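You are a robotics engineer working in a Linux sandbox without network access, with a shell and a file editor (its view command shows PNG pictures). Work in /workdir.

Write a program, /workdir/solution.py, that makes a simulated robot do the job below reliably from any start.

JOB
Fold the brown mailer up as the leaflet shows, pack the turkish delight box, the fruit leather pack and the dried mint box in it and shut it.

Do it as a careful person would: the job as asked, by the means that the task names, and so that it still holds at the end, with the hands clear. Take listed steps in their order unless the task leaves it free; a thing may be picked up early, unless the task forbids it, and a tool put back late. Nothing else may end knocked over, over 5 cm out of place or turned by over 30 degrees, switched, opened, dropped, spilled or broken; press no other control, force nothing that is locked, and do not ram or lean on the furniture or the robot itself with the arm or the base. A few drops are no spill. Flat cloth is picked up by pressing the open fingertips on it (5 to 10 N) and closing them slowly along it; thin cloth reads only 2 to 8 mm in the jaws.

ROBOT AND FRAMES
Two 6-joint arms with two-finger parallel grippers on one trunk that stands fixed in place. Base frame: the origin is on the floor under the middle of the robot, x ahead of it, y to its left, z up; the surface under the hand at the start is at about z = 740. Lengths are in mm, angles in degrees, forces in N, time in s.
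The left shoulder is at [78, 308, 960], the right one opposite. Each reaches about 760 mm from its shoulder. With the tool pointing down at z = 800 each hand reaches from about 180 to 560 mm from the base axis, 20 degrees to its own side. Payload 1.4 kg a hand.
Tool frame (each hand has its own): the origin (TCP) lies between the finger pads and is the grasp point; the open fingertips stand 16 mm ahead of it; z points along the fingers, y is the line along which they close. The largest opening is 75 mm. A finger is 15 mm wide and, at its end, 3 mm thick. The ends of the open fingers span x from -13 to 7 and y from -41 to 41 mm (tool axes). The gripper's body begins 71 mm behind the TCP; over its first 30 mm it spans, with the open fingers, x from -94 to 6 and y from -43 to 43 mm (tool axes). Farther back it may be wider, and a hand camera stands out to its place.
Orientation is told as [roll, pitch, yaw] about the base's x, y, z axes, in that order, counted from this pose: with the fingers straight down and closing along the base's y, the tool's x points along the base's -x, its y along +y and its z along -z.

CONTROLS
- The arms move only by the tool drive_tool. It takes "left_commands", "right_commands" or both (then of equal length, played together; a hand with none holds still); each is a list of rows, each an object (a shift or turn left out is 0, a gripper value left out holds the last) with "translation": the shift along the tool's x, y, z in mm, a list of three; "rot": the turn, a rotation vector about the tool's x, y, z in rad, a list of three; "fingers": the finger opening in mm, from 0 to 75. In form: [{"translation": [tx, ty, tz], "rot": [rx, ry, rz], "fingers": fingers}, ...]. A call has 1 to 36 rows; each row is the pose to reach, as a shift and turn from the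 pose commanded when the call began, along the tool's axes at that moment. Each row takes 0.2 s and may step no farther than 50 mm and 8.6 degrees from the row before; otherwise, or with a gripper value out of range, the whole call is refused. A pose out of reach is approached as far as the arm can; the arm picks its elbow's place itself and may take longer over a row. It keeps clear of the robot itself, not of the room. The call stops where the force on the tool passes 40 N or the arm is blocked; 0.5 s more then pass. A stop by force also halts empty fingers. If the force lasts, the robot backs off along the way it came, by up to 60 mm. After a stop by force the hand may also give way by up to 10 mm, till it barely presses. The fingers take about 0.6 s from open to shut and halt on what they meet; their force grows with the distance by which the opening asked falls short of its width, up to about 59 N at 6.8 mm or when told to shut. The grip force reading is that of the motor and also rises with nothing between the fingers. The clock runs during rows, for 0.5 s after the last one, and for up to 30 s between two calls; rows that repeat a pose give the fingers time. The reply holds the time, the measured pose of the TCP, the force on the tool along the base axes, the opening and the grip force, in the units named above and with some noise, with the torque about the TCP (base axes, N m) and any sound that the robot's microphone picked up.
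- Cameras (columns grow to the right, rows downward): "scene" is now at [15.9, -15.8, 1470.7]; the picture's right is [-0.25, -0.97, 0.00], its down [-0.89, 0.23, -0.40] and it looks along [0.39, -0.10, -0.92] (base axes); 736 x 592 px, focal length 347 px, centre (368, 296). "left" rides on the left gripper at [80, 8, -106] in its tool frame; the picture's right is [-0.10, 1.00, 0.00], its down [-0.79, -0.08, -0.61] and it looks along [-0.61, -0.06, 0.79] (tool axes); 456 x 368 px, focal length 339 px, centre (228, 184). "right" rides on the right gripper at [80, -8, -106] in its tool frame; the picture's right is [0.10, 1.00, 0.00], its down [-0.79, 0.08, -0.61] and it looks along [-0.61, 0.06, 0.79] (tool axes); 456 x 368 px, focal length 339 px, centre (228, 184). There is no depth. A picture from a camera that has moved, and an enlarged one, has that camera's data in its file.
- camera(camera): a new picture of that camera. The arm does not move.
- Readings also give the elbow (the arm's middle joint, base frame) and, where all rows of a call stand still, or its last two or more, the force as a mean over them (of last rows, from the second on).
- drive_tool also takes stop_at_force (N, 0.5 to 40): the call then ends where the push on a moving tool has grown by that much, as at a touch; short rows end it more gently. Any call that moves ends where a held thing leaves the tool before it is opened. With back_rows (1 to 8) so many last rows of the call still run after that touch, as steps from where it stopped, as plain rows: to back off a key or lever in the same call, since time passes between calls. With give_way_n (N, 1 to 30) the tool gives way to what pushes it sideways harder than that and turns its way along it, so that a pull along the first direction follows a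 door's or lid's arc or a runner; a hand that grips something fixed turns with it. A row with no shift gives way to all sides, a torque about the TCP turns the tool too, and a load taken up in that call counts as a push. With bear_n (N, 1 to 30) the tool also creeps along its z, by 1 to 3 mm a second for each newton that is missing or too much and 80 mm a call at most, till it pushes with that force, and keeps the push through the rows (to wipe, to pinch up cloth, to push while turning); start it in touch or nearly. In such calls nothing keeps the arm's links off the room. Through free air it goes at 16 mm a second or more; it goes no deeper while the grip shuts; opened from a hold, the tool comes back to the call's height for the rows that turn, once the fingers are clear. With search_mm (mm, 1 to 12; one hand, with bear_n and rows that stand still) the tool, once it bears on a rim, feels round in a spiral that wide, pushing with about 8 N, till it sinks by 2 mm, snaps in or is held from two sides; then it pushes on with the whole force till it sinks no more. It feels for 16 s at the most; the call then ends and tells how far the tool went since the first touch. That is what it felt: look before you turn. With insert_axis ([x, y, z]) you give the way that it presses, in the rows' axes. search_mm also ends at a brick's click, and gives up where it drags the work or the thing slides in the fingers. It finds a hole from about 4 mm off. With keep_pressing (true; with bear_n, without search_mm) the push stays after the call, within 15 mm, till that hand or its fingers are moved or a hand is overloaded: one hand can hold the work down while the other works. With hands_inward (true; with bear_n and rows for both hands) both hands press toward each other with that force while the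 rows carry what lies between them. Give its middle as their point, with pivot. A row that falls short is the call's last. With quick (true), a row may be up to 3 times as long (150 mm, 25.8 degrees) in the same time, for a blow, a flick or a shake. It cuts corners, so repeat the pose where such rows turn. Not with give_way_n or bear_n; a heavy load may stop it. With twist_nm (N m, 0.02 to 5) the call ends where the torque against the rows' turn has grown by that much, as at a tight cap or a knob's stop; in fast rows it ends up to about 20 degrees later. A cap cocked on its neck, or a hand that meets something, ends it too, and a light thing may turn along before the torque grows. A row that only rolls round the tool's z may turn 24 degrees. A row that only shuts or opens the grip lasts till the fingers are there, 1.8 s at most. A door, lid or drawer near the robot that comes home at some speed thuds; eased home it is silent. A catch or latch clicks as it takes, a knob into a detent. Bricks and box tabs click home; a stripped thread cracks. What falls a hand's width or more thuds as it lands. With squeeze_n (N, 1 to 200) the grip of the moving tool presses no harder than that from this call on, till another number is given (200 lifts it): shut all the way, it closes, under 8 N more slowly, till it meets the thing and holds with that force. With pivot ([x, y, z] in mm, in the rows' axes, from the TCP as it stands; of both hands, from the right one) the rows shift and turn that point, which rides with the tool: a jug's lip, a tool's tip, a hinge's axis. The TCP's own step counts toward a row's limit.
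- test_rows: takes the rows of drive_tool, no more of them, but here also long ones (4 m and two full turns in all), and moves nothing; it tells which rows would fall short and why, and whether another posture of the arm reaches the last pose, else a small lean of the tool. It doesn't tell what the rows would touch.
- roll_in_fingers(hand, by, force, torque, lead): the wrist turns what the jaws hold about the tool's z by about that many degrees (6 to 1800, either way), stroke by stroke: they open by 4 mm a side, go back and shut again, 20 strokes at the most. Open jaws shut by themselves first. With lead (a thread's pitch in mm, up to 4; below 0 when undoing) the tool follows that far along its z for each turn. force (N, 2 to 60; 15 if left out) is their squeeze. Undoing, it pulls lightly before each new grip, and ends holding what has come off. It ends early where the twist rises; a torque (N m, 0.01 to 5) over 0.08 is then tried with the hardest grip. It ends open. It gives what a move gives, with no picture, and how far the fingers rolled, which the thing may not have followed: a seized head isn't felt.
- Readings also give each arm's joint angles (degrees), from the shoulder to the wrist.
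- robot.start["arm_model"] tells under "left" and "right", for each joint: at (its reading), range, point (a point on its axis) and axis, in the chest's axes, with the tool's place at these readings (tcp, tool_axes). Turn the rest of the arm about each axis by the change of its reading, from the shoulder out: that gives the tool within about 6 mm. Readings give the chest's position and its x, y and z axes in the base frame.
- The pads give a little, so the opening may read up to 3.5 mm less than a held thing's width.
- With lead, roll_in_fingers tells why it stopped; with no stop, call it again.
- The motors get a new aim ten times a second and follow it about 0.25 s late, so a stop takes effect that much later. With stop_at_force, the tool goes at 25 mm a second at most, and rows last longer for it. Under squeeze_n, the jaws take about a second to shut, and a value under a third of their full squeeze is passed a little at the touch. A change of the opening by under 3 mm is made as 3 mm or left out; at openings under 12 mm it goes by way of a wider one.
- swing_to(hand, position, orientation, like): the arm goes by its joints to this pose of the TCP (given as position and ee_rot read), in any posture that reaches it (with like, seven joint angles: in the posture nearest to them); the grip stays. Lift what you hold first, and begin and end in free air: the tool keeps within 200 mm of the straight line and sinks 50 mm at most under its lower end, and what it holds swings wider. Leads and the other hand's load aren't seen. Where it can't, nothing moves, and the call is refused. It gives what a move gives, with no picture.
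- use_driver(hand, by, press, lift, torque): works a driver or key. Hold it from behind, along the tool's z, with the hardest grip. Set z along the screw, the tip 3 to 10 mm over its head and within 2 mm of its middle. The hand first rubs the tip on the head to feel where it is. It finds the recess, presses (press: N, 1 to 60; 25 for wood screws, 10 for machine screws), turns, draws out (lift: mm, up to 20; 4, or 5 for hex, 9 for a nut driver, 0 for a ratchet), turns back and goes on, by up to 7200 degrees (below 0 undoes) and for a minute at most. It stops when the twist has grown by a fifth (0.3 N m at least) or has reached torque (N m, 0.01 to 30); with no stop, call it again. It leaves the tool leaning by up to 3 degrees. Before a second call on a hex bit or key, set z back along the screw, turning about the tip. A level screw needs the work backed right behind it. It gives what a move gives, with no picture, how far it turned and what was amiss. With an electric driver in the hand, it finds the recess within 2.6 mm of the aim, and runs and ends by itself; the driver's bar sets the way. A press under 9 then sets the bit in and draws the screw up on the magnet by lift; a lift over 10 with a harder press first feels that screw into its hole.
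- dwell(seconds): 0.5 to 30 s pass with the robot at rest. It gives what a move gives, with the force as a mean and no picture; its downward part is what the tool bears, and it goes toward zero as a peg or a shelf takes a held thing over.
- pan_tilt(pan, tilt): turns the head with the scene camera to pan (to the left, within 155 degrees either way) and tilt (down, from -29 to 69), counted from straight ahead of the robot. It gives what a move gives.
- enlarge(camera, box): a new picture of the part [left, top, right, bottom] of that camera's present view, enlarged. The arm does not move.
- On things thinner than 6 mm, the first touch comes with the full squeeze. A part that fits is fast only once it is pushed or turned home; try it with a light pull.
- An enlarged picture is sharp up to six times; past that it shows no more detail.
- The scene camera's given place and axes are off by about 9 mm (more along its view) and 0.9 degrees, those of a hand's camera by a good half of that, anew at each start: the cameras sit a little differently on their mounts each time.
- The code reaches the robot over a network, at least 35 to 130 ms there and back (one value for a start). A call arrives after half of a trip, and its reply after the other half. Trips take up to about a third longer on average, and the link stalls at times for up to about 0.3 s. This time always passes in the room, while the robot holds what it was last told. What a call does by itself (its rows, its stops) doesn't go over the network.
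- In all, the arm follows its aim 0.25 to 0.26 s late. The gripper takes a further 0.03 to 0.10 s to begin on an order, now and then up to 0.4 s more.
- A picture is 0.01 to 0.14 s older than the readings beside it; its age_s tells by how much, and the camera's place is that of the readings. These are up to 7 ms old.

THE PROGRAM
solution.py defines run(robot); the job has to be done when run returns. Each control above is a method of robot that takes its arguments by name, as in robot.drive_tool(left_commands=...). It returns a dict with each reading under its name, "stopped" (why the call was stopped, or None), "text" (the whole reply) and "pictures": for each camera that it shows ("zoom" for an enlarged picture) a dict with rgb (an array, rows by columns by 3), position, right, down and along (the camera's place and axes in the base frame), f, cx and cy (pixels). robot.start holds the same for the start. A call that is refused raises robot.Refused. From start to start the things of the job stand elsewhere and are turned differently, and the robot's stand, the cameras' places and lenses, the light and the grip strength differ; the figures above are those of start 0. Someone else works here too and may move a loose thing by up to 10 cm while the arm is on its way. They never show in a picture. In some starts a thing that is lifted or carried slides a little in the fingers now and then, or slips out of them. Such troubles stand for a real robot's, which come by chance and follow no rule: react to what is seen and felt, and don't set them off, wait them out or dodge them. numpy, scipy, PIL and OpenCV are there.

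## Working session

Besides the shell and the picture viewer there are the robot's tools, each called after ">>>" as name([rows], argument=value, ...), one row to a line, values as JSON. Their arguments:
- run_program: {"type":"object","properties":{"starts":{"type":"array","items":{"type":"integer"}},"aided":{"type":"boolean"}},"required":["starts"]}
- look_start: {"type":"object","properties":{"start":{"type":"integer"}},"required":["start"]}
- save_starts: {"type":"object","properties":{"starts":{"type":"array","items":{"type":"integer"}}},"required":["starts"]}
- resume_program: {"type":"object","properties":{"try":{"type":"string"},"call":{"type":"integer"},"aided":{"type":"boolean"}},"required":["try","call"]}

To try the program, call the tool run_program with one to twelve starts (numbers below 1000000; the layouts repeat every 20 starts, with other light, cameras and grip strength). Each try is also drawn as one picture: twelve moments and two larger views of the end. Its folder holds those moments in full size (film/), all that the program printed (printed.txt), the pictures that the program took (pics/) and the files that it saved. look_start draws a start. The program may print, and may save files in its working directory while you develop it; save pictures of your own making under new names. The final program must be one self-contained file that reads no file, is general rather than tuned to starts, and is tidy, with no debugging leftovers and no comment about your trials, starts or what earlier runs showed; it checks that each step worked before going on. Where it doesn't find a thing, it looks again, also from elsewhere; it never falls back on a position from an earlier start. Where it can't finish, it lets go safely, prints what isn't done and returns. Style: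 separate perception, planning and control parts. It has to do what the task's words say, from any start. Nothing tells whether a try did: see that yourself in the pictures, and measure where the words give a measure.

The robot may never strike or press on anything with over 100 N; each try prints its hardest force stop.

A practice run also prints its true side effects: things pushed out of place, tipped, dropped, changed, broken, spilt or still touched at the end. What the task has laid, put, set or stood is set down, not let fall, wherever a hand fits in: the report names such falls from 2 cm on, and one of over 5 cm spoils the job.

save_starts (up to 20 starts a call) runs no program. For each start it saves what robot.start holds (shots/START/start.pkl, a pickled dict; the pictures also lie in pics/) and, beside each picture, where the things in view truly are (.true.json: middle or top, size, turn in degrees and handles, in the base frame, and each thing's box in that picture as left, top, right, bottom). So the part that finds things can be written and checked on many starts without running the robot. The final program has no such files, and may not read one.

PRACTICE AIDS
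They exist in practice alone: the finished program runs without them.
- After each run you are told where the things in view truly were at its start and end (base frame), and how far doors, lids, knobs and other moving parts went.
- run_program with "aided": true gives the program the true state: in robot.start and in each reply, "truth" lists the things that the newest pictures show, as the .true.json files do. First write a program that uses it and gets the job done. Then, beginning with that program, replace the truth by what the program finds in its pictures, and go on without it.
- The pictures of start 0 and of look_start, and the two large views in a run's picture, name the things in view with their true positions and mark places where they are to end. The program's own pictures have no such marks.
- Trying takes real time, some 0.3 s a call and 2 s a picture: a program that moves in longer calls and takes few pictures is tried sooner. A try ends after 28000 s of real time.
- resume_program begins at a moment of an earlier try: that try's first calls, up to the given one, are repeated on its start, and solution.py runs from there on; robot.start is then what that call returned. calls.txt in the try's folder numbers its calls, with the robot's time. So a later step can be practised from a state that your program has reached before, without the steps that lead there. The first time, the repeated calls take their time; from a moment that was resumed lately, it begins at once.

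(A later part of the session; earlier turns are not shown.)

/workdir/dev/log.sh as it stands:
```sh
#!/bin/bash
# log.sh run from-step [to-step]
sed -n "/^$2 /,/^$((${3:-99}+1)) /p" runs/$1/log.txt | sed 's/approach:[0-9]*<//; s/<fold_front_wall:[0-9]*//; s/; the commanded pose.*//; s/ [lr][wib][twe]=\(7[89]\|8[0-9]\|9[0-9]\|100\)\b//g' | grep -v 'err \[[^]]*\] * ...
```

```bash
cd /workdir && cat src/e_planning.py
```

```text
# ================================================================== planning

TRUNK = 150.                                            # the robot's own front
PARKED = vec(-15, -20, 95, 70, 90, 0)                   # joint angles that leave the head camera a free view
# Places of the mailer (x, y, yaw) that the arms can serve, the handiest first:
FRONT_POSES = (362, -80, -90), (362, 80, -90), (390, -100, -90), (425, -120, -90), (362, 150, -90)
SIDE_POSES = (350, 0, -90), (372, 0, -90), (335, 0, -90), (340, 90, -90), (320, -40, -92)
LID_POSE = 385, 0, -90
Places = namedtuple('Places', 'front ears sides lid')


class Grasp(namedtuple('Grasp', 'hand panel point slant flip')):
    """A pinch on a panel: the point, the slant from square to the crease, and the side that the hand's camera is on."""

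    def way(self, box, grip=0, down=0., back=0.):
        along = turn(UP, self.slant) @ -PANELS[self.panel].out
        rot = box.place(self.panel)[0] @ tool_axes(along, self.flip * cross(UP, along))
        return Way(box.on(self.panel, (*self.point, 0)) - back * rot[:, 2], rot, grip, -down * UP)

    def outward(self, box):
        return box.place(self.panel)[0] @ PANELS[self.panel].out


def grasp_for(hand, purpose):
    panel, (u, v), slant, flip = {
        'front wall': ('front wall', (30, -107), 25, -1),
        'anchor': ('front wall', (46, -101), 47, -1),
        'front ear': (hand + ' front ear', (122, -97), -84, 1),
        'back ear': (hand + ' back ear', (120, 85), -17, 1),
        'low back wall': (hand + ' back ear', (122, 92), 9, 1),
        'high back wall': (hand + ' back ear', (122, 92), 45, 1),
        'side': (hand + ' inner wall', (205, 0), -15, 1),
        'wing': (hand + ' lid wing', (118, 188), 45, 1),
        'flap': ('tuck flap', (30, 270), -38, 1)}[purpose]
    s = SIDE[hand]
    return Grasp(hand, panel, (s * u, v), s * slant, s * flip)


def parked(linkage):
    return Way(*linkage.forward(PARKED)[:2], 75)


def upright(box, hand, out=0., back=0.):
    """The tool closing along u, leaned toward its own side and toward the robot."""
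    return box.tool(cos(back) * vec(-SIDE[hand] * sin(out), 0, -cos(out)) + vec(0, sin(back), 0), (0, -1, 0))


def stand_by(box, hand):
    return box.way((SIDE[hand] * 235, -20, 170), upright(box, hand, 35))


def hull(way):
    return way.tip + HULL @ way.rot.T


def lever_way(box, hand, place, finger, rock, grip, force=(0, 0, 0), both=False):
    """The open hand astride the front wall, rocked toward the lid, with its outer (1) or inner (-1) finger at a place."""
    rot = box.axes @ turn((-1, 0, 0), rock) @ tool_axes(-UP, (SIDE[hand], 0, 0))
    point = vec(0, 37 * finger * np.sign(-rot[:, 1] @ box.axes[:, 1]), 0)
    return Way(box.at(*place) - rot @ point, rot, grip, box.axes @ vec(*force), point * (not both))


def pin_way(box, hand, place, lean, height=0., down=0.):
    """The shut fingers on the base."""
    rot = upright(box, hand, *lean)
    return Way(box.at(SIDE[hand] * place[0], place[1], CARD) - height * rot[:, 2], rot, 0, -down * UP)


def lift_ways(grasp, box):
    """To raise the front wall from a little off the table to 80 degrees with the outer finger: ways to come near, enter and rise.

    At first the finger pushes toward the crease, so that the edge does not slip on it."""
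    rest, end = box.angle(grasp.panel), box.bent({grasp.panel: 80})
    normal, first = end.place(grasp.panel)[0][:, 2], min(14, 65 * sin(rest) - 4)

    def way(angle, depth, gap, off=0., radial=0., square=0.):
        bent = box.bent({grasp.panel: angle})
        finger = bent.on(grasp.panel, (grasp.point[0], -121.5, -CARD / 2)) - depth * grasp.outward(end) - off * normal
        return Way(finger + gap / 2 * normal, grasp.way(end).rot, gap, square * bent.place(grasp.panel)[0][:, 2] - radial * grasp.outward(bent))
    return ([way(rest, first - 70, 52), way(rest, first - 25, 52, 9)], [way(rest, first, 52, 9), way(rest, first, 52)],
            [way(a, np.interp(a, (20, 60), (first, 14.5)), np.interp(a, (30, 70), (52, 20)), 0, np.interp(a, (40, 75), (4, 1)), min(3.7, (a - rest) / 4))
             for a in np.linspace(rest, 80, 13)])


def scoop_ways(grasp, box, bent, depth, gap, clear):
    """To get one finger under an edge that stands off the table, and close on the panel while bending it up.

    Gives the ways to come near, to enter and to close, and the grasp that results."""
    end, out = grasp.way(bent, down=4), grasp.outward(bent)
    normal, along = bent.place(grasp.panel)[0][:, 2], end.rot[:, 2]
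    under = box.on(grasp.panel, vec(*grasp.point, 0) + depth * PANELS[grasp.panel].out) - depth * out - (CARD / 2 + clear) * normal
    short = max(0, (TABLE + 3 - under[2]) / out[2])
    under, end = under + short * out, end._replace(tip=end.tip + short * out)
    touch = under + (clear + 4) * normal

    def way(finger, grip, force=(0, 0, 0)):
        return Way(finger + normal * grip / 2, end.rot, grip, force)
    return ([way(under - 45 * along + 25 * UP, gap), way(under - 28 * along, gap)],
            [way(under - 14 * along, gap), way(under, gap, 2 * along * (short > 0))],
            [way(touch, gap - 2 * clear - 8), way(touch + .1 * (end.tip - touch), 10), way(touch + .3 * (end.tip - touch), 0), end],
            grasp._replace(point=tuple(vec(*grasp.point) + short * PANELS[grasp.panel].out[:2])))


def side_bent(box, hand, outer, inner):
    """The side when it is led by its inner wall: the middle one of its three creases gives little."""
    return box.bent(side_angles(hand, outer, 2 + .1 * inner, inner))


def inward(box, hand, angle):
    """The direction in which an outer wall rises at this angle."""
    return box.axes @ vec(-SIDE[hand] * sin(angle), 0, cos(angle))


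def roll_ways(box, hand):
    """To stand a creased side up between the fingers and roll its inner wall down: ways to come near, raise, and squeeze."""
    s, rest = SIDE[hand], box.angle(hand + ' outer wall')

    def way(finger, lean, back, grip, push=(0, 0, 0)):
        rot = box.tool(-cos(back) * vec(s * cos(lean), 0, sin(lean)) + vec(0, sin(back), 0), (0, -1, 0))
        return Way(finger + grip / 2 * inward(box, hand, lean), rot, grip, push)

    def outer_finger(angle, height, lean, back, grip, push=0., off=0.):
        finger = box.at(s * (93.4 + height * cos(angle)), 32, CARD / 2 + height * sin(angle)) - (CARD / 2 + off) * inward(box, hand, angle)
        return way(finger, lean, back, grip, push * inward(box, hand, angle))

    def inner_finger(out, up, lean):
        finger = box.at(s * (93.4 + 72 * cos(rest) + out), 32, CARD / 2 + 72 * sin(rest) + up)
        return way(finger - 66 * inward(box, hand, lean), lean, 34, 66)
    raised = [outer_finger(a, 50, max(30, a - 25), 30 + 10 * (a - rest) / (90 - rest), 50, 1.5 * (a - rest) / 40)
              for a in np.linspace(rest + 12, 90, 6)]
    return ([inner_finger(30, 100, 50), inner_finger(25, 48, 50)],
            [inner_finger(-10, 42, 38), outer_finger(rest + 8, 50, 30, 30, 54, off=3), *raised],
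            [outer_finger(90, 42, 78, 44, 45, 1), outer_finger(90, 32, 88, 50, 38, 1),
             outer_finger(90, 32, 90, 50, 10), outer_finger(90, 32, 90, 50, 10)._replace(grip=0)])


def wing_way(box, hand, out, front, rear, along=178, push=0.):
    """The fingers so far outside a wing's crease, and so far before and behind the lid."""
    s, rot = SIDE[hand], box.place('lid')[0]
    return Way(box.on('lid', (s * (81.7 + out), along, (front - rear) / 2)), rot @ tool_axes((-s * cos(35), -sin(35), 0), (0, 1, 0)),
               front + rear, -s * push * rot[:, 0])


def corner_way(box, hand, lid, flap, wider=0., lift=0., squeezed=False):
    """The hand astride the corner of lid and flap, with the force that holds them at these angles. The rear finger may stand off."""
    s, reach, bent = SIDE[hand], 42, box.bent({'lid': lid, 'tuck flap': flap})
    lid_axes, flap_axes = bent.place('lid')[0], bent.place('tuck flap')[0]
    rear, front = bent.on('lid', (s * 5, 231.8 - reach, -CARD / 2)), bent.on('tuck flap', (s * 5, 231.8 + reach, -CARD / 2))
    across = unit(rear - front)
    if across[2] < -sin(10):
        across = cos(10) * box.axes[:, 1] - sin(10) * UP
    width = (rear - front) @ lid_axes[:, 2] / (across @ lid_axes[:, 2])
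    down, out = cross(across, box.axes[:, 0]), s * box.axes[:, 0]
    lid_torque = 6 * (lid - max(box.angle('lid'), sprung_back(lid)))
    if squeezed:
        force = lid_torque / 110 * lid_axes[:, 2] - 4.5 * lid_axes[:, 1]
    else:
        press = 5 * (flap - max(box.angle('tuck flap'), sprung_back(flap))) / reach
        force = press * flap_axes[:, 2] - (press * (reach + 110 * cos(flap)) - lid_torque) / (110 * sin(flap)) * flap_axes[:, 1]
    return Way(front + (width + wider) / 2 * across - lift * down, tool_axes(cos(25) * down - sin(25) * out, out), width + wider, force)


def lid_way(box, hand, lid, back, grip, press=0., lift=0.):
    """The rear finger on the lid, with the tool leaned toward the robot."""
    s, bent = SIDE[hand], box.bent({'lid': lid})
    rot = turn(box.axes[:, 0], back) @ box.tool((-s * sin(25), 0, -cos(25)), (s, 0, 0))
    across = rot[:, 1] * np.sign(rot[:, 1] @ box.axes[:, 1])
    return Way(bent.on('lid', (s * 5, 190, -CARD / 2)) - grip / 2 * across + lift * UP, rot, grip, press * bent.place('lid')[0][:, 2])


def footprint(box):
    return [box.on(name, panel.outline) for name, panel in PANELS.items()]


def room_for(table, box):
    """How far the flat blank stays from what stands on the table."""
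    return table.free(box.at(0, 0, 0) + RIM_POINT @ box.axes.T)


def work_places(table):
    """Where the mailer is to lie while its front wall, its ears, its sides and its lid are folded. It is flat for the first two."""
    def best(poses, front, flat):
        def merit(box):
            support = table.inside([box.at(u, front, 0) for u in (-70, 70)])
            return min(0, support - 15) + flat * min(0, room_for(table, box) - 12)
        return max((Mailer(*pose) for pose in poses), key=merit)
    return Places(best(FRONT_POSES, -130, True), best(SIDE_POSES, -57, True), best(SIDE_POSES, -57, False), Mailer(*LID_POSE))


def busy_area(table, blank, places):
    """For each cell of the table, how far it lies from where the blank and the hands that fold it will be."""
    swept = drag_route(table, blank, places.front) + drag_route(table, places.front, places.ears)
    beside = [[box.at(u, v, 0) for u in (-270, 270) for v in (-150, 120)] for box in places[1:]]
    return distance_to(covered([outline for box in swept for outline in footprint(box)] + beside))


def reachable(linkage, table, way, margin=6):
    points = hull(way)
    return linkage.margin(way.tip, way.rot) > margin and points[:, 0].min() > TRUNK + 25 and table.free(points) > 5


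def item_way(pose, lean, height=0., grip=75, down=0.):
    """The hand across an item, with its camera toward the item's yaw."""
    along = vec(cos(pose[2]), sin(pose[2]), 0)
    return Way(vec(*pose[:2], TABLE + height), tool_axes(sin(lean) * along - cos(lean) * UP, along), grip, -down * UP)


def item_grasp(linkage, table, pose):
    """The pose and the least lean with which an item can be taken, or None."""
    options = [(vec(*pose[:2], pose[2] + flip), lean) for flip in (0, 180) for lean in range(-28, 9, 4)]
    options = [(abs(lean) - .2 * min(30, linkage.margin(*item_way(turned, lean)[:2])), turned, lean) for turned, lean in options
               if all(reachable(linkage, table, item_way(turned, lean, height)) for height in (0, 70))]
    return min(options, key=lambda option: option[0])[1:] if options else None


def finger_room(item, pose, others):
    """The free gap beside an item where the fingers come down."""
    side = vec(-sin(pose[2]), cos(pose[2]), 0)
    spots = vec(*pose[:2], 0) + np.array([d * side + a * cross(side, UP) for d in (-item.size[1] / 2, item.size[1] / 2) for a in (-22, 0, 22)])
    return min([100.] + [-inside(other[:4], spots).max() for other in others])


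def resting_place(linkage, table, busy, others, item, lean):
    """A free place for an item out of the way of the folding, from which it is easy to take again."""
    s, options = SIDE[linkage.hand], []
    for x, y, yaw in itertools.product(range(240, 640, 20), range(200, 540, 20), (-60, -30, 0, 30, 90, 150, 180)):
        pose = vec(x, -s * y, -s * yaw)
        corners = block(item._replace(size=item.size + (20, 50, 0)), pose)
        room = min([table.inside(corners), table.free(corners) - 20] + [-inside(other[:4], np.vstack([corners, corners.mean(0)])).max() for other in others]
                   + [-inside(corners[:4], other).max() for other in others])
        if room > 10:
            clear = sample(busy, cells(corners)).min()
            options.append((min(clear, 35) - .03 * np.hypot(x - 400, y - 380) - .02 * abs(yaw - 90), pose))
    for _, pose in sorted(options, key=lambda option: -option[0]):
        if all(reachable(linkage, table, item_way(pose, lean, height), 10) for height in (0, 70)):
            return pose
    raise Failure('there is no room to put the %s aside' % item.name)


def pressing(linkage, place, down=0., drag=np.zeros(3)):
    """The shut fingers on a place, leaned a little toward their own shoulder, with the camera out to the side."""
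    out = unit((place - linkage.shoulder) * (1, 1, 0))
    return Way(place, tool_axes(.15 * out - UP, 2 * SIDE[linkage.hand] * cross(out, UP) - out), 0, drag - down * UP)


def drag_route(table, box, goal):
    """The states through which the blank slides to its goal, straight or round a corner, keeping off what stands there."""
    routes = [box.towards(goal, 8)] + [box.towards(via, 6) + via.towards(goal, 4) for via in (
        goal.put((x, *goal.pose[1:])) for x in (min(box.pose[0], goal.pose[0]), goal.pose[0] - 50))]
    return max(routes, key=lambda route: min(25, *[room_for(table, state) for state in route[1:]]))


def drag_points(linkages, table, route):
    """Where the hands press on the blank to slide it along a route: both if they can, else the nearer one alone."""
    def awkwardness(hand, place):
        way = pressing(linkages[hand], place)
        try:
            rot = linkages[hand].forward(linkages[hand].solve(way))[1]
        except Failure:
            return np.inf
        return np.linalg.norm(spin_of(rot.T @ way.rot)) + 1000 * (table.inside(place) < 25) + max(0, TRUNK + 70 - hull(way)[:, 0].min())
    spots = [(u, 0, CARD) for u in (-190, -125, -50, 50, 125, 190)] + [(u, v, CARD) for u in (-60, 60) for v in (90, 180)]
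    cost = {(hand, spot): max(awkwardness(hand, state.at(*spot)) for state in route[::2]) for hand in HANDS for spot in spots}
    pairs = [(cost['left', a] + cost['right', b] + .05 * np.linalg.norm(vec(*a) + b - (0, 100, 0)), {'left': a, 'right': b})
             for a in spots for b in spots if min((state.at(*a) - state.at(*b))[1] for state in route) > 225]
    if pairs and min(pair[0] for pair in pairs) < 60:
        return min(pairs, key=lambda pair: pair[0])[1]
    hand = 'right' if route[0].origin[1] < 0 else 'left'
    return {hand: min(spots, key=lambda spot: cost[hand, spot] + .1 * np.hypot(spot[0], spot[1] - 60))}


def sighting_ways(linkage, table, box, count=9):
    """Poses from which a hand's camera sees the flat blank, as unlike in their joint angles as can be."""
    s, options = SIDE[linkage.hand], []
    for tilt, heading, roll in itertools.product((5, 25, 45, 62), range(0, 360, 30), range(0, 360, 30)):
        rot = tool_axes((sin(tilt) * cos(heading), sin(tilt) * sin(heading), -cos(tilt)), (cos(roll), sin(roll), 0))
        sight = rot @ vec(-.61, .06 * s, .79)
        for distance in (270, 330, 390) if sight[2] < -.7 else ():
            way = Way(box.at(s * 20, 40, 0) - distance * sight - rot @ vec(80, -8 * s, -122), rot, 75)
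            points = hull(way)
            if points[:, 2].min() > TABLE + 60 and points[:, 0].min() > TRUNK + 45 and table.free(points) > 40 and reachable(linkage, table, way, 10):
                options.append((linkage.inverse(way.tip, rot) * (2, 2, 1.5, 1, 1, .5), way))
                break
    if not options:
        raise Failure('the %s hand finds no place to look at the mailer from' % linkage.hand)
    chosen = [min(options, key=lambda option: np.linalg.norm(option[0] - np.mean([o[0] for o in options], 0)))]
    while len(chosen) < count:
        chosen.append(max(options, key=lambda option: min(np.linalg.norm(option[0] - c[0]) for c in chosen)))
    tour = [chosen.pop(0)]
    while chosen:
        tour.append(chosen.pop(int(np.argmin([np.linalg.norm(c[0] - tour[-1][0]) for c in chosen]))))
    return [way for _, way in tour]
```

```bash
cd /workdir && for s in 113 119; do echo == $s; W=210 dev/log.sh 106_start$s 10 12 | head -50; done
```

```text
== 113
10 lock the right side t=629
  [282] unhold:1412<raise_back_wall:1755 [347.9  -8.4 -91.1] t0 F=86 riw=24 err [ 1.4 -0.5  0.1] F-1
  [301] raise_back_wall:1777<lock_side:1808 [348.9  -7.4 -91.1] t0 lid=0 tuck=1? riw=24 err [ 0.6 -0.5  0.1] lid+1 tuck+0
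  [310] lock_side:1820 [357.9   0.6 -91.1] t0 lid=-0 tuck=-2? row=49? rwt=3 riw=24 err [ 0.6 -0.9 -0.1] lid+2 tuck+0 row+0
  [326] lock_side:1820 [352.9  -4.4 -92.1] t0 lid=-0 tuck=1? row=50? err [ 1.3 -1.3  0.2] lid+1 tuck+0 row+0
  [342] lock_side:1820 [350.9  -4.4 -93.1] t0 lid=-0 tuck=3? row=54? err [ 0.6 -0.6  0.1] lid+0 tuck+0 row+0
  [358] lock_side:1820 [347.9  -2.4 -94.1] t0 lid=-0 tuck=4? row=56? err [ 0.9 -1.3 -0.2] lid+0 tuck+0 row+0
   STOP 367 roll_side:1791<lock_side:1813 stopped in row 3 (right hand): the force on the tool passed its limit at 53 N (the readings are from after the
   SHORT 367 roll_side:1791<lock_side:1813 right  row 3 (row 3: the arm would meet the robot's body; short by 4.0 mm and 0.0 degrees)
  [374] lock_side:1820 [347.9   2.6 -95.1] t0 lid=-0 tuck=1 row=38? riw=74 err [ 1.1 -1.   0. ] lid+0 tuck+3 row+0
Could not lock the right side: the tabs of the right side have not clicked home.
Could not lock the right side: the mailer is not seen clearly.
Could not lock the right side: the mailer is not seen clearly.
Could not lock the right side: the mailer is not seen clearly.
== 119
10 lock the right side t=647
  [286] unhold:1412<raise_back_wall:1755 [322.4 -42.7 -92.1] t0 F=84 row=49 riw=23 err [-1.2  1.4 -0.5] F-0
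  [306] raise_back_wall:1775<lock_side:1808 [358.9  -7.1 -84.1] t0 lid=-0 tuck=1 riw=23 err [-1.   0.9  0. ] lid-0 tuck+3
  [310] raise_back_wall:1777<lock_side:1808 [359.9  -6.1 -83.1] t0 lid=-0 tuck=-2? riw=23 err [-1.5  0.1 -0.4] lid-0 tuck+0
  [326] lock_side:1820 [361.8  -5.  -81.1] t0 lid=-0 tuck=4? row=51? err [-0.8  1.2 -0.6] lid+0 tuck+0 row+0
    336 heard: click, click
  [342] lock_side:1820 [359.8  -4.1 -82.1] t1 lid=-0 tuck=3? row=45? err [-0.7  0.6 -0.4] lid-0 tuck+0 row+0
  [358] lock_side:1820 [359.8  -2.1 -83.1] t0 lid=-0 tuck=3? row=44? err [-0.9  1.1  0.1] lid+0 tuck+0 row+0
  [374] lock_side:1820 [358.8  -0.1 -83.1] t0 lid=-0 tuck=3? row=45? err [-0.1  1.1 -0.3] lid+0 tuck+0 row+0
  [390] lock_side:1820 [358.7   1.9 -84.1] t0 lid=-0 tuck=-2? row=45? err [-1.   0.2 -0.1] lid+3 tuck+0 row+0
Could not lock the right side: the tabs of the right side have not clicked home.
  [400]  [358.8  -1.1 -84.1] t0 B=87? lid=-0? tuck=1 lbe=71 row=90 riw=115? err [-0.6  1.3 -0. ] lid+0 tuck+2 row+3 riw+0 B+0
  [404] pin:1416<raise_back_wall:1756 [359.8  -1.1 -84.1] t7 lid=-0 tuck=-2? lbe=71 BAD [-1.4  1.1 -0.4] lid-10 tuck+0
   SHORT 406 pinch:1365<raise_back_wall:1767 left  row 15 (row 15: the arm would meet the robot's body; short by 23.0 mm and 0.0 degrees)
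   SHORT 408 pinch:1365<raise_back_wall:1767 left  row 1 (row 1: the arm would meet the robot's body; short by 21.0 mm and 0.0 degrees)
  [416] pinch:1373<raise_back_wall:1767 [365.7   3.  -85.1] t5 B=84 lid=-8 tuck=-10? lbe=64 BAD [-2.6  0.  -0.4] lid-10 tuck+0 B+5 lbe-1
  [428] raise_back_wall:1775<lock_side:1808 [359.8  -4.1 -86.1] t17 B=86 lid=-1 tuck=-22? BAD [-5.4  1.5 -1.4] lid-24 tuck+0
  [432] raise_back_wall:1777<lock_side:1808 [357.8  -4.1 -85.1] t7 lid=-1 tuck=-8? BAD [-1.6  0.  -0.7] lid-12 tuck+0
  [448] lock_side:1820 [364.9  -6.  -82.1] t3 lid=-20 tuck=-11? lfe=76 row=49? err [-0.7  2.2  0.1] lid+0 tuck+0 row+0
  [464] lock_side:1820 [363.8  -5.  -82.1] t3 lid=-20 tuck=6? lfe=76 row=46? err [-0.6  0.2 -0.5] lid-4 tuck+0 row+0
  [480] lock_side:1820 [363.8  -5.  -82.1] t2 lid=-20 tuck=8? lfe=76 row=50? err [-1.2  0.4 -0.6] lid-3 tuck+0 row+0
  [496] lock_side:1820 [362.8  -5.  -83.1] t2 lid=-20 tuck=6? lfe=76 row=50? err [-1.1  0.9 -0. ] lid-3 tuck+0 row+0
  [512] lock_side:1820 [361.8  -5.  -83.1] t2 lid=-19 tuck=6? lfe=76 row=50? err [-0.6  0.9 -0.1] lid-3 tuck+0 row+0
Could not lock the right side: the tabs of the right side have not clicked home.
  [522]  [361.9  -7.  -83.1] t0 B=89? lid=-22? tuck=1 lfe=76 lbe=71 row=90 BAD [-0.5  0.6  0.3] lid+0 tuck+4 row+8 riw-20 B+0
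  [526] pin:1416<raise_back_wall:1756 [361.9  -7.  -83.1] t1 lid=-19 tuck=6? lfe=76 lbe=71 row=90 err [-0.4  0.8  0.1] lid-3 tuck+0
   SHORT 528 pinch:1365<raise_back_wall:1767 left  row 17 (row 17: the arm would meet the robot's body; short by 33.0 mm and 0.0 degrees)
   SHORT 530 pinch:1365<raise_back_wall:1767 left  row 1 (row 1: the arm would meet the robot's body; short by 30.0 mm and 0.0 degrees)
   SHORT 532 pinch:1365<raise_back_wall:1767 left  row 1 (row 1: the arm would meet the robot's body; short by 31.0 mm and 0.0 degrees)
   SHORT 534 pinch:1365<raise_back_wall:1767 left  row 1 (row 1: the arm would meet the robot's body; short by 30.0 mm and 0.0 degrees)
   SHORT 536 pinch:1365<raise_back_wall:1767 left  row 1 (row 1: the arm would meet the robot's body; short by 31.0 mm and 0.0 degrees)
   SHORT 538 pinch:1365<raise_back_wall:1767 left  row 1 (row 1: the arm would meet the robot's body; short by 31.0 mm and 0.0 degrees)
Could not lock the right side: left hand out of reach, approached as far as the arm can: row 1 (row 1: the arm would meet the robot's body; short by 31.0 mm and 0.0 degrees).
  [550]  [369.  -11.9 -81.1] t0 B=88? lid=-22? tuck=1 lfe=76 lbe=71 row=90 BAD [-1.2  0.8  0.1] lid+0 tuck+3 row+4 riw+29 B+0
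  [554] pin:1416<raise_back_wall:1756 [369.  -11.9 -81.1] t0 lid=-19 tuck=4? lfe=76 lbe=71 err [-1.7  1.  -0.1] lid-0 tuck+0
   SHORT 556 pinch:1365<raise_back_wall:1767 left  row 17 (row 17: the arm would meet the robot's body; short by 27.0 mm and 1.0 degrees)
   SHORT 558 pinch:1365<raise_back_wall:1767 left  row 1 (row 1: the arm would meet the robot's body; short by 26.0 mm and 1.0 degrees)
   SHORT 560 pinch:1365<raise_back_wall:1767 left  row 1 (row 1: the arm would meet the robot's body; short by 26.0 mm and 0.0 degrees)
   SHORT 562 pinch:1365<raise_back_wall:1767 left  row 1 (row 1: the arm would meet the robot's body; short by 26.0 mm and 1.0 degrees)
   SHORT 564 pinch:1365<raise_back_wall:1767 left  row 1 (row 1: the arm would meet the robot's body; short by 26.0 mm and 1.0 degrees)
   SHORT 566 pinch:1365<raise_back_wall:1767 left  row 1 (row 1: the arm would meet the robot's body; short by 27.0 mm and 1.0 degrees)
Could not lock the right side: left hand out of reach, approached as far as the arm can: row 1 (row 1: the arm would meet the robot's body; short by 27.0 mm and 1.0 degrees).
```

```bash
cd /workdir && sed -n 326,343p runs/106_start119/calls.txt | cut -c1-200; cat src/c_control.py | sed -n 95,236p
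```

```text
326 749.6 s enlarge
327 752.5 s drive_tool
328 756.0 s drive_tool
329 760.4 s drive_tool
330 762.8 s drive_tool
331 764.9 s drive_tool
332 766.7 s drive_tool
333 769.1 s drive_tool
334 771.0 s drive_tool
335 773.0 s drive_tool
336 774.8 s drive_tool
337 776.9 s drive_tool
338 778.5 s drive_tool
339 781.0 s drive_tool
340 781.0 s enlarge
341 783.2 s enlarge
342 783.3 s enlarge
343 786.2 s drive_tool

    def motors(self, hand):
        angles = self.nominal[hand].inverse(*self.told_pose(hand))
        return np.delete(self.reading[hand + '_joint angles'], 2) if angles is None else angles

    def joints(self, hand):
        return self.motors(hand) - JOINT_PLAY * self.drift[hand] / JOINT_FRICTION

    def pose(self, hand):
        return self.linkage[hand].forward(self.joints(hand))[:2]

    def width(self, hand):
        return float(np.clip(self.reading[hand + '_gripper_width'], 0, 75))

    def recalibrate(self, hand, errors):
        angles = self.linkage[hand].solve(self.goal[hand])
        self.linkage[hand] = Linkage(hand, errors)
        tip, rot, _ = self.linkage[hand].forward(angles)
        self.goal[hand] = self.goal[hand]._replace(tip=tip, rot=rot)

    def settle(self, hand):
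        """In free air: from now on aim off by as much as the hand has come to rest off its goal."""
        self.trim[hand] = np.clip(self.trim[hand] + self.linkage[hand].solve(self.goal[hand]) - self.joints(hand), -3, 3)

    def catch_up(self, *hands):
        """Lead hands that drag something on by as much as they trail their goals."""
        goals = {hand: self.goal[hand].tip for hand in hands}
        for _ in range(2):
            self.move({hand: [self.goal[hand]._replace(tip=self.goal[hand].tip + np.clip(goals[hand] - self.pose(hand)[0], -25, 25) * (1, 1, 0))]
                       for hand in hands}, step=8, rest=1, may_stop=True)

    def wait(self, seconds):
        self._take(self.robot.dwell(seconds=seconds))

    def swing(self, hand, *ways, start=None):
        """A path through these ways along which the joints turn evenly and the hand does not dip."""
        def lowest(tip, rot):
            return (tip + HULL @ rot.T)[:, 2].min()
        path, a, linkage = [], start or self.goal[hand], self.linkage[hand]
        for b in ways:
            q0, q1 = linkage.solve(a), linkage.solve(b)
            floor = min(lowest(a.tip, a.rot), lowest(b.tip, b.rot))
            count = int(np.abs(q1 - q0).max() / 10) + 1
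            for t in np.arange(1, count) / count:
                tip, rot, _ = linkage.forward(q0 + t * (q1 - q0))
                path.append(Way(tip + max(0, floor - lowest(tip, rot)) * UP, rot, b.grip))
            path.append(b)
            a = b
        return path

    def move(self, paths, step=35, rest=0, may_stop=False, **options):
        """Play {hand: [Way, ...]} at up to step mm a row, then rest for so many rows. Being held up is a failure, unless it may stop."""
        steps = {hand: self._steps(hand, path, step) for hand, path in paths.items()}
        count = max(len(s) for s in steps.values()) + rest
        steps = {hand: s + s[-1:] * (count - len(s)) for hand, s in steps.items()}
        self.sounds = ''
        for _ in range(6):
            steps, why = self._play(steps, options)
            if not steps:
                return
            if 'left the tool' not in why and (may_stop or 'out of reach' not in why):
                break
            options = {}
        for hand in HANDS:
            self.goal[hand] = Way(*self.pose(hand), self.goal[hand].grip, np.zeros(3), np.zeros(3))
        if not may_stop:
            raise Failure(why)

    def _steps(self, hand, path, step):
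        steps, a = [], self.goal[hand]
        for b in path:
            b = Way(vec(*b.tip), a.rot if b.rot is None else b.rot, a.grip if b.grip is None else b.grip, vec(*b.force), vec(*b.point))
            twist = spin_of(a.rot.T @ b.rot)
            count = int(np.ceil(max(1, np.linalg.norm(b.tip - a.tip) / step, np.linalg.norm(b.force - a.force) / (1 + step / 6),
                                    np.linalg.norm(twist) / min(7, 2 + step / 3), abs(b.grip - a.grip) / 25)))
            for t in np.arange(1, count + 1) / count:
                steps.append(Way(a.tip + t * (b.tip - a.tip), a.rot @ spin(t * twist), a.grip + t * (b.grip - a.grip),
                                 a.force + t * (b.force - a.force), a.point + t * (b.point - a.point)))
            a = b
        return steps

    def _aims(self, hand, steps):
        """For each row: the pose to command, the way that it serves, and the allowance for friction."""
        linkage = self.linkage[hand]
        aims, drift, before, (tip0, rot0) = [], self.drift[hand], linkage.solve(self.goal[hand]), self.command[hand]
        for way in steps:
            q = linkage.solve(way)
            drift = np.clip(drift + 3 * (q - before), -JOINT_FRICTION, JOINT_FRICTION)
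            before = q
            jacobian = linkage.forward(q, way.point)[2]
            bend = jacobian.T @ way.force / JOINT_STIFFNESS
            bend = np.degrees(bend) * min(1, LONGEST_LEAD / (1000 * np.linalg.norm(jacobian @ bend) + 1e-6))
            q = q + drift * (1 + JOINT_PLAY / JOINT_FRICTION) + self.trim[hand] + bend
            tip, rot, _ = self.nominal[hand].forward(np.clip(q, JOINT_RANGE[:, 0] - [0, 0, 6, 0, 0, 0], JOINT_RANGE[:, 1]))
            twist = spin_of(rot0.T @ rot)
            count = int(np.ceil(max(1, np.linalg.norm(tip - tip0) / 46, np.linalg.norm(twist) / 8.3)))
            aims += [(tip0 + t * (tip - tip0), rot0 @ spin(t * twist), way, drift) for t in np.arange(1, count + 1) / count]
            tip0, rot0 = tip, rot
        return aims

    def _play(self, steps, options):
        """Drive through the steps. After a stop, return those that are left, for both hands."""
        aims = {hand: self._aims(hand, s) for hand, s in steps.items()}
        count = max(len(a) for a in aims.values())
        aims = {hand: a + a[-1:] * (count - len(a)) for hand, a in aims.items()}
        for first in range(0, count, 36):
            rows = {}
            for hand, a in aims.items():
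                tip0, rot0 = self.command[hand]
                rows[hand + '_commands'] = [
                    {'translation': (rot0.T @ (tip - rot @ TIP - tip0) + TIP).tolist(),
                     'rot': np.radians(spin_of(rot0.T @ rot)).tolist(), 'fingers': float(np.clip(way.grip, 0, 75))}
                    for tip, rot, way, _ in a[first:first + 36]]
            self._take(self.robot.drive_tool(**rows, **options))
            short = re.findall(r'((left|right) hand out of reach.*)', self.reading['text'])
            why = self.reading['stopped'] or ' '.join(line for line, _ in short)
            last = min([count - first, 36] + [int(row) for row in re.findall(r'row (\d+)', why)]) + first - 1
            for hand, a in aims.items():
                tip, rot, self.goal[hand], self.drift[hand] = a[last]
                self.command[hand] = tip, rot
            if self.reading['stopped']:
                self.command = {hand: self.told_pose(hand) for hand in HANDS}
            else:
                for _, hand in short:
                    self._stay(hand)
            if why:
                rest = slice(min(last + 1, count - 1), None)
                return {hand: [a[2] for a in aims[hand][rest]] if hand in aims else [self.goal[hand]] for hand in HANDS}, why
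        return None, None

    def _stay(self, hand):
        """Make the measured pose the commanded one, when that is no longer known."""
        self.command[hand] = self.told_pose(hand)
        try:
            self._take(self.robot.swing_to(hand=hand, position=list(self.reading[hand + '_position']),
                                           orientation=list(self.reading[hand + '_ee_rot']), like=list(self.reading[hand + '_joint angles'])))
        except self.robot.Refused:
            pass

    def _take(self, reading):
        self.reading = reading
        self.sounds += ' '.join(re.findall('heard:.*', reading['text']))
```

```bash
cd /workdir && for s in 110 111 112 114 116 117 118 123 124; do echo == $s; grep -v 'err \[' runs/106_start$s/log.txt | grep -v '^[0-9]* [a-z].* t=' | grep -v scoop | cut -c1-190 | head -14; done
```

```text
== 110
  head [-0.2  0.5  0. ] [ 0.   0.  -6.6] frame [  6.  -11.7   0.9] [ 301.  -126.7 -143.1]
  places [ 425. -120.  -90.] [372.   0. -90.] [372.   0. -90.] [385.   0. -90.] [693.4  25.4  87. ] [560.  226.4  78. ] [580.7 -44.3 145. ]
Could not put the things aside: there is no room to put the dried mint box aside.
Could not put the things aside: there is no room to put the dried mint box aside.
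Could not put the things aside: there is no room to put the dried mint box aside.
Could not put the things aside: there is no room to put the dried mint box aside.
== 111
  head [ 0.5 -0.6  0. ] [0.  0.  4.8] frame [ 4.  -0.1 -1.2] [ 388.  -187.1  -78.2]
  places [ 390. -100.  -90.] [350.   0. -90.] [350.   0. -90.] [385.   0. -90.] [524.1  48.5  96. ] [411.6  96.8   1. ] [513.4 154.8  20. ]
  head [ 0.5 -0.4  0. ] [0.  0.  6.9] frame [ 4.2 -0.2 -0.8] [ 395.2 -105.2  -89.8]
   left 9 [ 0.4  0.3  0.3 -2.5 -0.  -1. ] [-1.3  4.1  4.7] [-0.1  0.7  0.1]
   right 9 [-1.2 -0.9  1.4  0.8 -0.   1.4] [ 9.4  3.6 -0.5] [0.2 0.4 0.1]
   STOP 329 release:1326<roll_side:1796 stopped in row 1 (right hand): the held thing left the tool; the commanded pose is now the measured one
    342 heard: click, click
    399 heard: click, click
  [543] fold_wing:1848 [379.5  -3.  -90.8] t0 lid=1 tuck=2? rlw=68 rwt=79 BAD [ 0.6 -0.4  0.1] lid+1 tuck+0 rlw+12
REACHED 19 t=1374
== 112
  head [ 0.4 -0.1  0. ] [ 0.   0.  -2.3] frame [13.4  0.1  0.3] [ 250.4 -237.9 -111.7]
  places [362. 150. -90.] [340.  90. -90.] [350.   0. -90.] [385.   0. -90.] [382.8 125.6 161. ] [454.9   5.6  45. ] [510.3 164.2  43. ]
  head [ 0.4 -0.1  0. ] [ 0.   0.  -3.3] frame [10.9 -1.7  0.1] [368.9 140.3 -89.9]
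   left 9 [-0.6 -0.3  0.9 -2.  -0.   1.8] [ 5.6 -3.3  3.8] [ 0.2 -0.4 -0.1]
   right 9 [ 0.2  0.1  0.5  0.   1.8 -1.1] [11.  -0.7 -0.3] [ 0.1 -0.2  0.3]
  [209] fold_front_wall:1699 [333.9  90.3 -89.9] t0 F=86? lfe=-10 rfe=-10 BAD [ 0.8  0.5 -0.3] F+0 lfe-10 rfe-1
   SHORT 320 roll_side:1783<lock_side:1813 right  row 5 (row 5: the arm would meet the robot's body; short by 5.0 mm and 1.0 degrees)
   SHORT 322 roll_side:1783<lock_side:1813 right  row 1 (row 1: the arm would meet the robot's body; short by 13.0 mm and 4.0 degrees)
   SHORT 324 roll_side:1783<lock_side:1813 right  row 1 (row 1: the arm would meet the robot's body; short by 23.0 mm and 7.0 degrees)
   SHORT 326 roll_side:1783<lock_side:1813 right  row 1 (row 1: the arm would meet the robot's body; short by 16.0 mm and 5.0 degrees)
   SHORT 328 roll_side:1783<lock_side:1813 right  row 1 (row 1: the arm would meet the robot's body; short by 16.0 mm and 5.0 degrees)
   SHORT 330 roll_side:1783<lock_side:1813 right  row 1 (row 1: the arm would meet the robot's body; short by 16.0 mm and 5.0 degrees)
Could not roll the right side: right hand out of reach, approached as far as the arm can: row 1 (row 1: the arm would meet the robot's body; short by 16.0 mm and 5.0 degrees).
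   SHORT 339 roll_side:1783<lock_side:1813 right  row 3 (row 3: the arm would meet the robot's body; short by 16.0 mm and 3.0 degrees)
== 114
  head [ 0.1 -0.2  0. ] [ 0.   0.  -1.2] frame [-2.9 -2.6 -0.1] [ 278.1  -54.6 -116.1]
  places [362. 150. -90.] [340.  90. -90.] [350.   0. -90.] [385.   0. -90.] [480.7 285.7 173. ] [479.8 101.9   0. ] [211.3 180.3  62. ]
   SHORT 19 pull_nearer:1489<take:1459 left  row 21 (row 21: the arm would meet the robot's body; short by 7.0 mm and 3.0 degrees)
   SHORT 22 pull_nearer:1490<take:1459 left  row 2 (row 2: the arm would meet the robot's body; short by 6.0 mm and 0.0 degrees)
   SHORT 24 pull_nearer:1490<take:1459 left  row 1 (row 1: the arm would meet the robot's body; short by 15.0 mm and 0.0 degrees)
   SHORT 26 pull_nearer:1490<take:1459 left  row 1 (row 1: the arm would meet the robot's body; short by 24.0 mm and 0.0 degrees)
   SHORT 28 pull_nearer:1490<take:1459 left  row 1 (row 1: the arm would meet the robot's body; short by 36.0 mm and 0.0 degrees)
   SHORT 30 pull_nearer:1490<take:1459 left  row 1 (row 1: the arm would meet the robot's body; short by 37.0 mm and 1.0 degrees)
   SHORT 32 pull_nearer:1490<take:1459 left  row 1 (row 1: the arm would meet the robot's body; short by 36.0 mm and 1.0 degrees)
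Could not put the things aside: left hand out of reach, approached as far as the arm can: row 1 (row 1: the arm would meet the robot's body; short by 36.0 mm and 1.0 degrees).
   SHORT 45 pull_nearer:1490<take:1459 left  row 2 (row 2: the arm would meet the robot's body; short by 5.0 mm and 0.0 degrees)
   SHORT 47 pull_nearer:1490<take:1459 left  row 1 (row 1: the arm would meet the robot's body; short by 16.0 mm and 1.0 degrees)
   SHORT 49 pull_nearer:1490<take:1459 left  row 1 (row 1: the arm would meet the robot's body; short by 25.0 mm and 1.0 degrees)
   SHORT 51 pull_nearer:1490<take:1459 left  row 1 (row 1: the arm would meet the robot's body; short by 35.0 mm and 1.0 degrees)
== 116
  head [-0.1  0.8  0. ] [0.  0.  3.7] frame [ 8.9  1.8 -0.9] [ 330.9 -260.2  -67.9]
  places [362.  80. -90.] [350.   0. -90.] [350.   0. -90.] [385.   0. -90.] [485.3 236.2  79. ] [289.8 156.7  62. ] [356.   25.9 104. ]
  head [-0.4  1.   0. ] [0.  0.  3.3] frame [ 9.4 -3.7 -0.2] [355.4  64.3 -86.2]
   left 9 [ 0.1 -0.2  0.8 -0.9 -0.8 -0.1] [11.3 -0.2  2.9] [0.2 0.1 0.1]
   right 9 [-0.6 -0.1  0.3  1.4  1.9 -0.1] [10.1  0.6 -0.6] [ 0.1  0.2 -0. ]
  [221] fold_front_wall:1699 [346.2   1.4 -89.2] t0 F=85? lfe=-2 rfe=-2 BAD [-0.4  0.6 -0.8] F+0 lfe-10 rfe-0
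   STOP 320 roll_side:1784<lock_side:1813 stopped in row 7 (right hand): the force on the tool passed its limit at 45 N (the readings are from after the
Could not roll the right side: stopped in row 7 (right hand): the force on the tool passed its limit at 45 N (the readings are from after the stop); the commanded pose is now the measured on
  [399] lock_side:1820 [419.1 -19.9 -50.2] t3 lid=-10 tuck=1? lbe=51 row=50? riw=80 BAD [ 2.7 -9.  -1.1] lid+0 tuck+0 row+0
Could not lock the right side: the tabs of the right side have not clicked home.
Could not lock the right side: the mailer is not seen clearly.
Could not lock the right side: the mailer is not seen clearly.
Could not lock the right side: the mailer is not seen clearly.
== 117
  head [-0.2  0.1  0. ] [ 0.   0.  -9.8] frame [-2.9 -3.2  0.2] [ 460.1 -189.2  -87.8]
  places [ 425. -120.  -90.] [372.   0. -90.] [372.   0. -90.] [385.   0. -90.] [620.3 181.8 165. ] [556.   35.8 113. ] [380.7 201.9   0. ]
Could not put the things aside: the dried mint box cannot be taken.
Could not put the things aside: the dried mint box cannot be taken.
Could not put the things aside: the dried mint box cannot be taken.
Could not put the things aside: the dried mint box cannot be taken.
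== 118
  head [-0.2 -0.6  0. ] [ 0.   0.  -3.5] frame [-4.2  2.1 -0.6] [ 288.8 -233.9 -103.6]
  places [362. -80. -90.] [350.   0. -90.] [350.   0. -90.] [385.   0. -90.] [424.9 225.8 137. ] [485.9  43.1  63. ] [385.6 106.6  37. ]
  head [-0.5 -0.9  0. ] [  0.    0.  -11.3] frame [-1.6 -1.6 -0.2] [366.4 -91.6 -90.2]
   left 9 [ 0.   0.4  0.5 -2.9  1.4 -0.4] [-12.6  -3.2   5.2] [ 0.2 -0.   0.2]
   right 9 [-1.2 -0.1  0.9 -0.2 -1.2 -4.5] [0.3 2.4 2.7] [-0.1  0.1 -0.4]
    371 heard: click, click
  [406] crease_side:1748 [350.6   1.4 -91.2] t0 lid=-2 tuck=-4? low=36? liw=36 rwt=82 BAD [ 3.4 -1.  -0.1] lid+3 tuck+0 low+0 liw+15
    460 heard: click, click
  [606] fold_wing:1848 [377.6  -3.7 -90.2] t0 lid=1 tuck=-0 rlw=69 rwt=82 BAD [-0.4  0.1 -0.1] lid+1 tuck-0 rlw+11
REACHED 19 t=1557
== 123
  head [ 0.7 -0.4  0. ] [ 0.  0. -2.] frame [-7.5 -0.8 -0.6] [ 258.5 -143.8  -72.6]
  places [362. -80. -90.] [350.   0. -90.] [350.   0. -90.] [385.   0. -90.] [330.4 320.6  23. ] [273.6 196.   70. ] [397.3 158.3 149. ]
  head [ 0.5 -0.5  0. ] [ 0.  0. -6.] frame [-7.7 -4.8 -0.6] [357.3 -83.8 -86.6]
   left 9 [ 0.2  0.5  0.6  3.3 -0.4 -1.5] [ 9.5 -1.   0.3] [-0.1  0.2 -0.1]
   right 9 [-0.3 -1.   1.6 -1.8  0.9 -3.1] [-10.3  -0.2   1.1] [-0.   0.2 -0. ]
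   STOP 158 lever_front_wall:1638<fold_front_wall:1685 stopped in row 2 (right hand): the held thing left the tool; the commanded pose is now the measured one
    334 heard: click, click
    409 heard: click, click
REACHED 19 t=1389
== 124
  head [-0.2  0.4  0. ] [0.  0.  6.3] frame [ 6.9  2.9 -0.5] [ 318.9 -172.1 -127.5]
  places [362. 150. -90.] [320. -40. -92.] [350.   0. -90.] [385.   0. -90.] [349.7 177.4  44. ] [519.8  47.3 151. ] [509.3 187.5 161. ]
  head [-0.1  0.4  0. ] [0.  0.  7.5] frame [ 8.4  2.7 -0.2] [380.4 151.7 -91.2]
   left 9 [-0.2 -0.7  0.4  2.3  0.1 -0.9] [16.9  0.3 -3.1] [-0.2  0.1  0.1]
   right 9 [-0.4  0.   0.3  1.3  0.8 -6. ] [ 7.8  7.6 -1. ] [ 0.2  0.1 -0.1]
  [212] fold_front_wall:1699 [302.7 -39.  -92.2] t0 F=87 lfe=-10 rfe=-10 BAD [-0.2  0.8 -0. ] F-1 lfe-9 rfe-0
    348 heard: click, click
    394 heard: click, click
REACHED 19 t=1413
```

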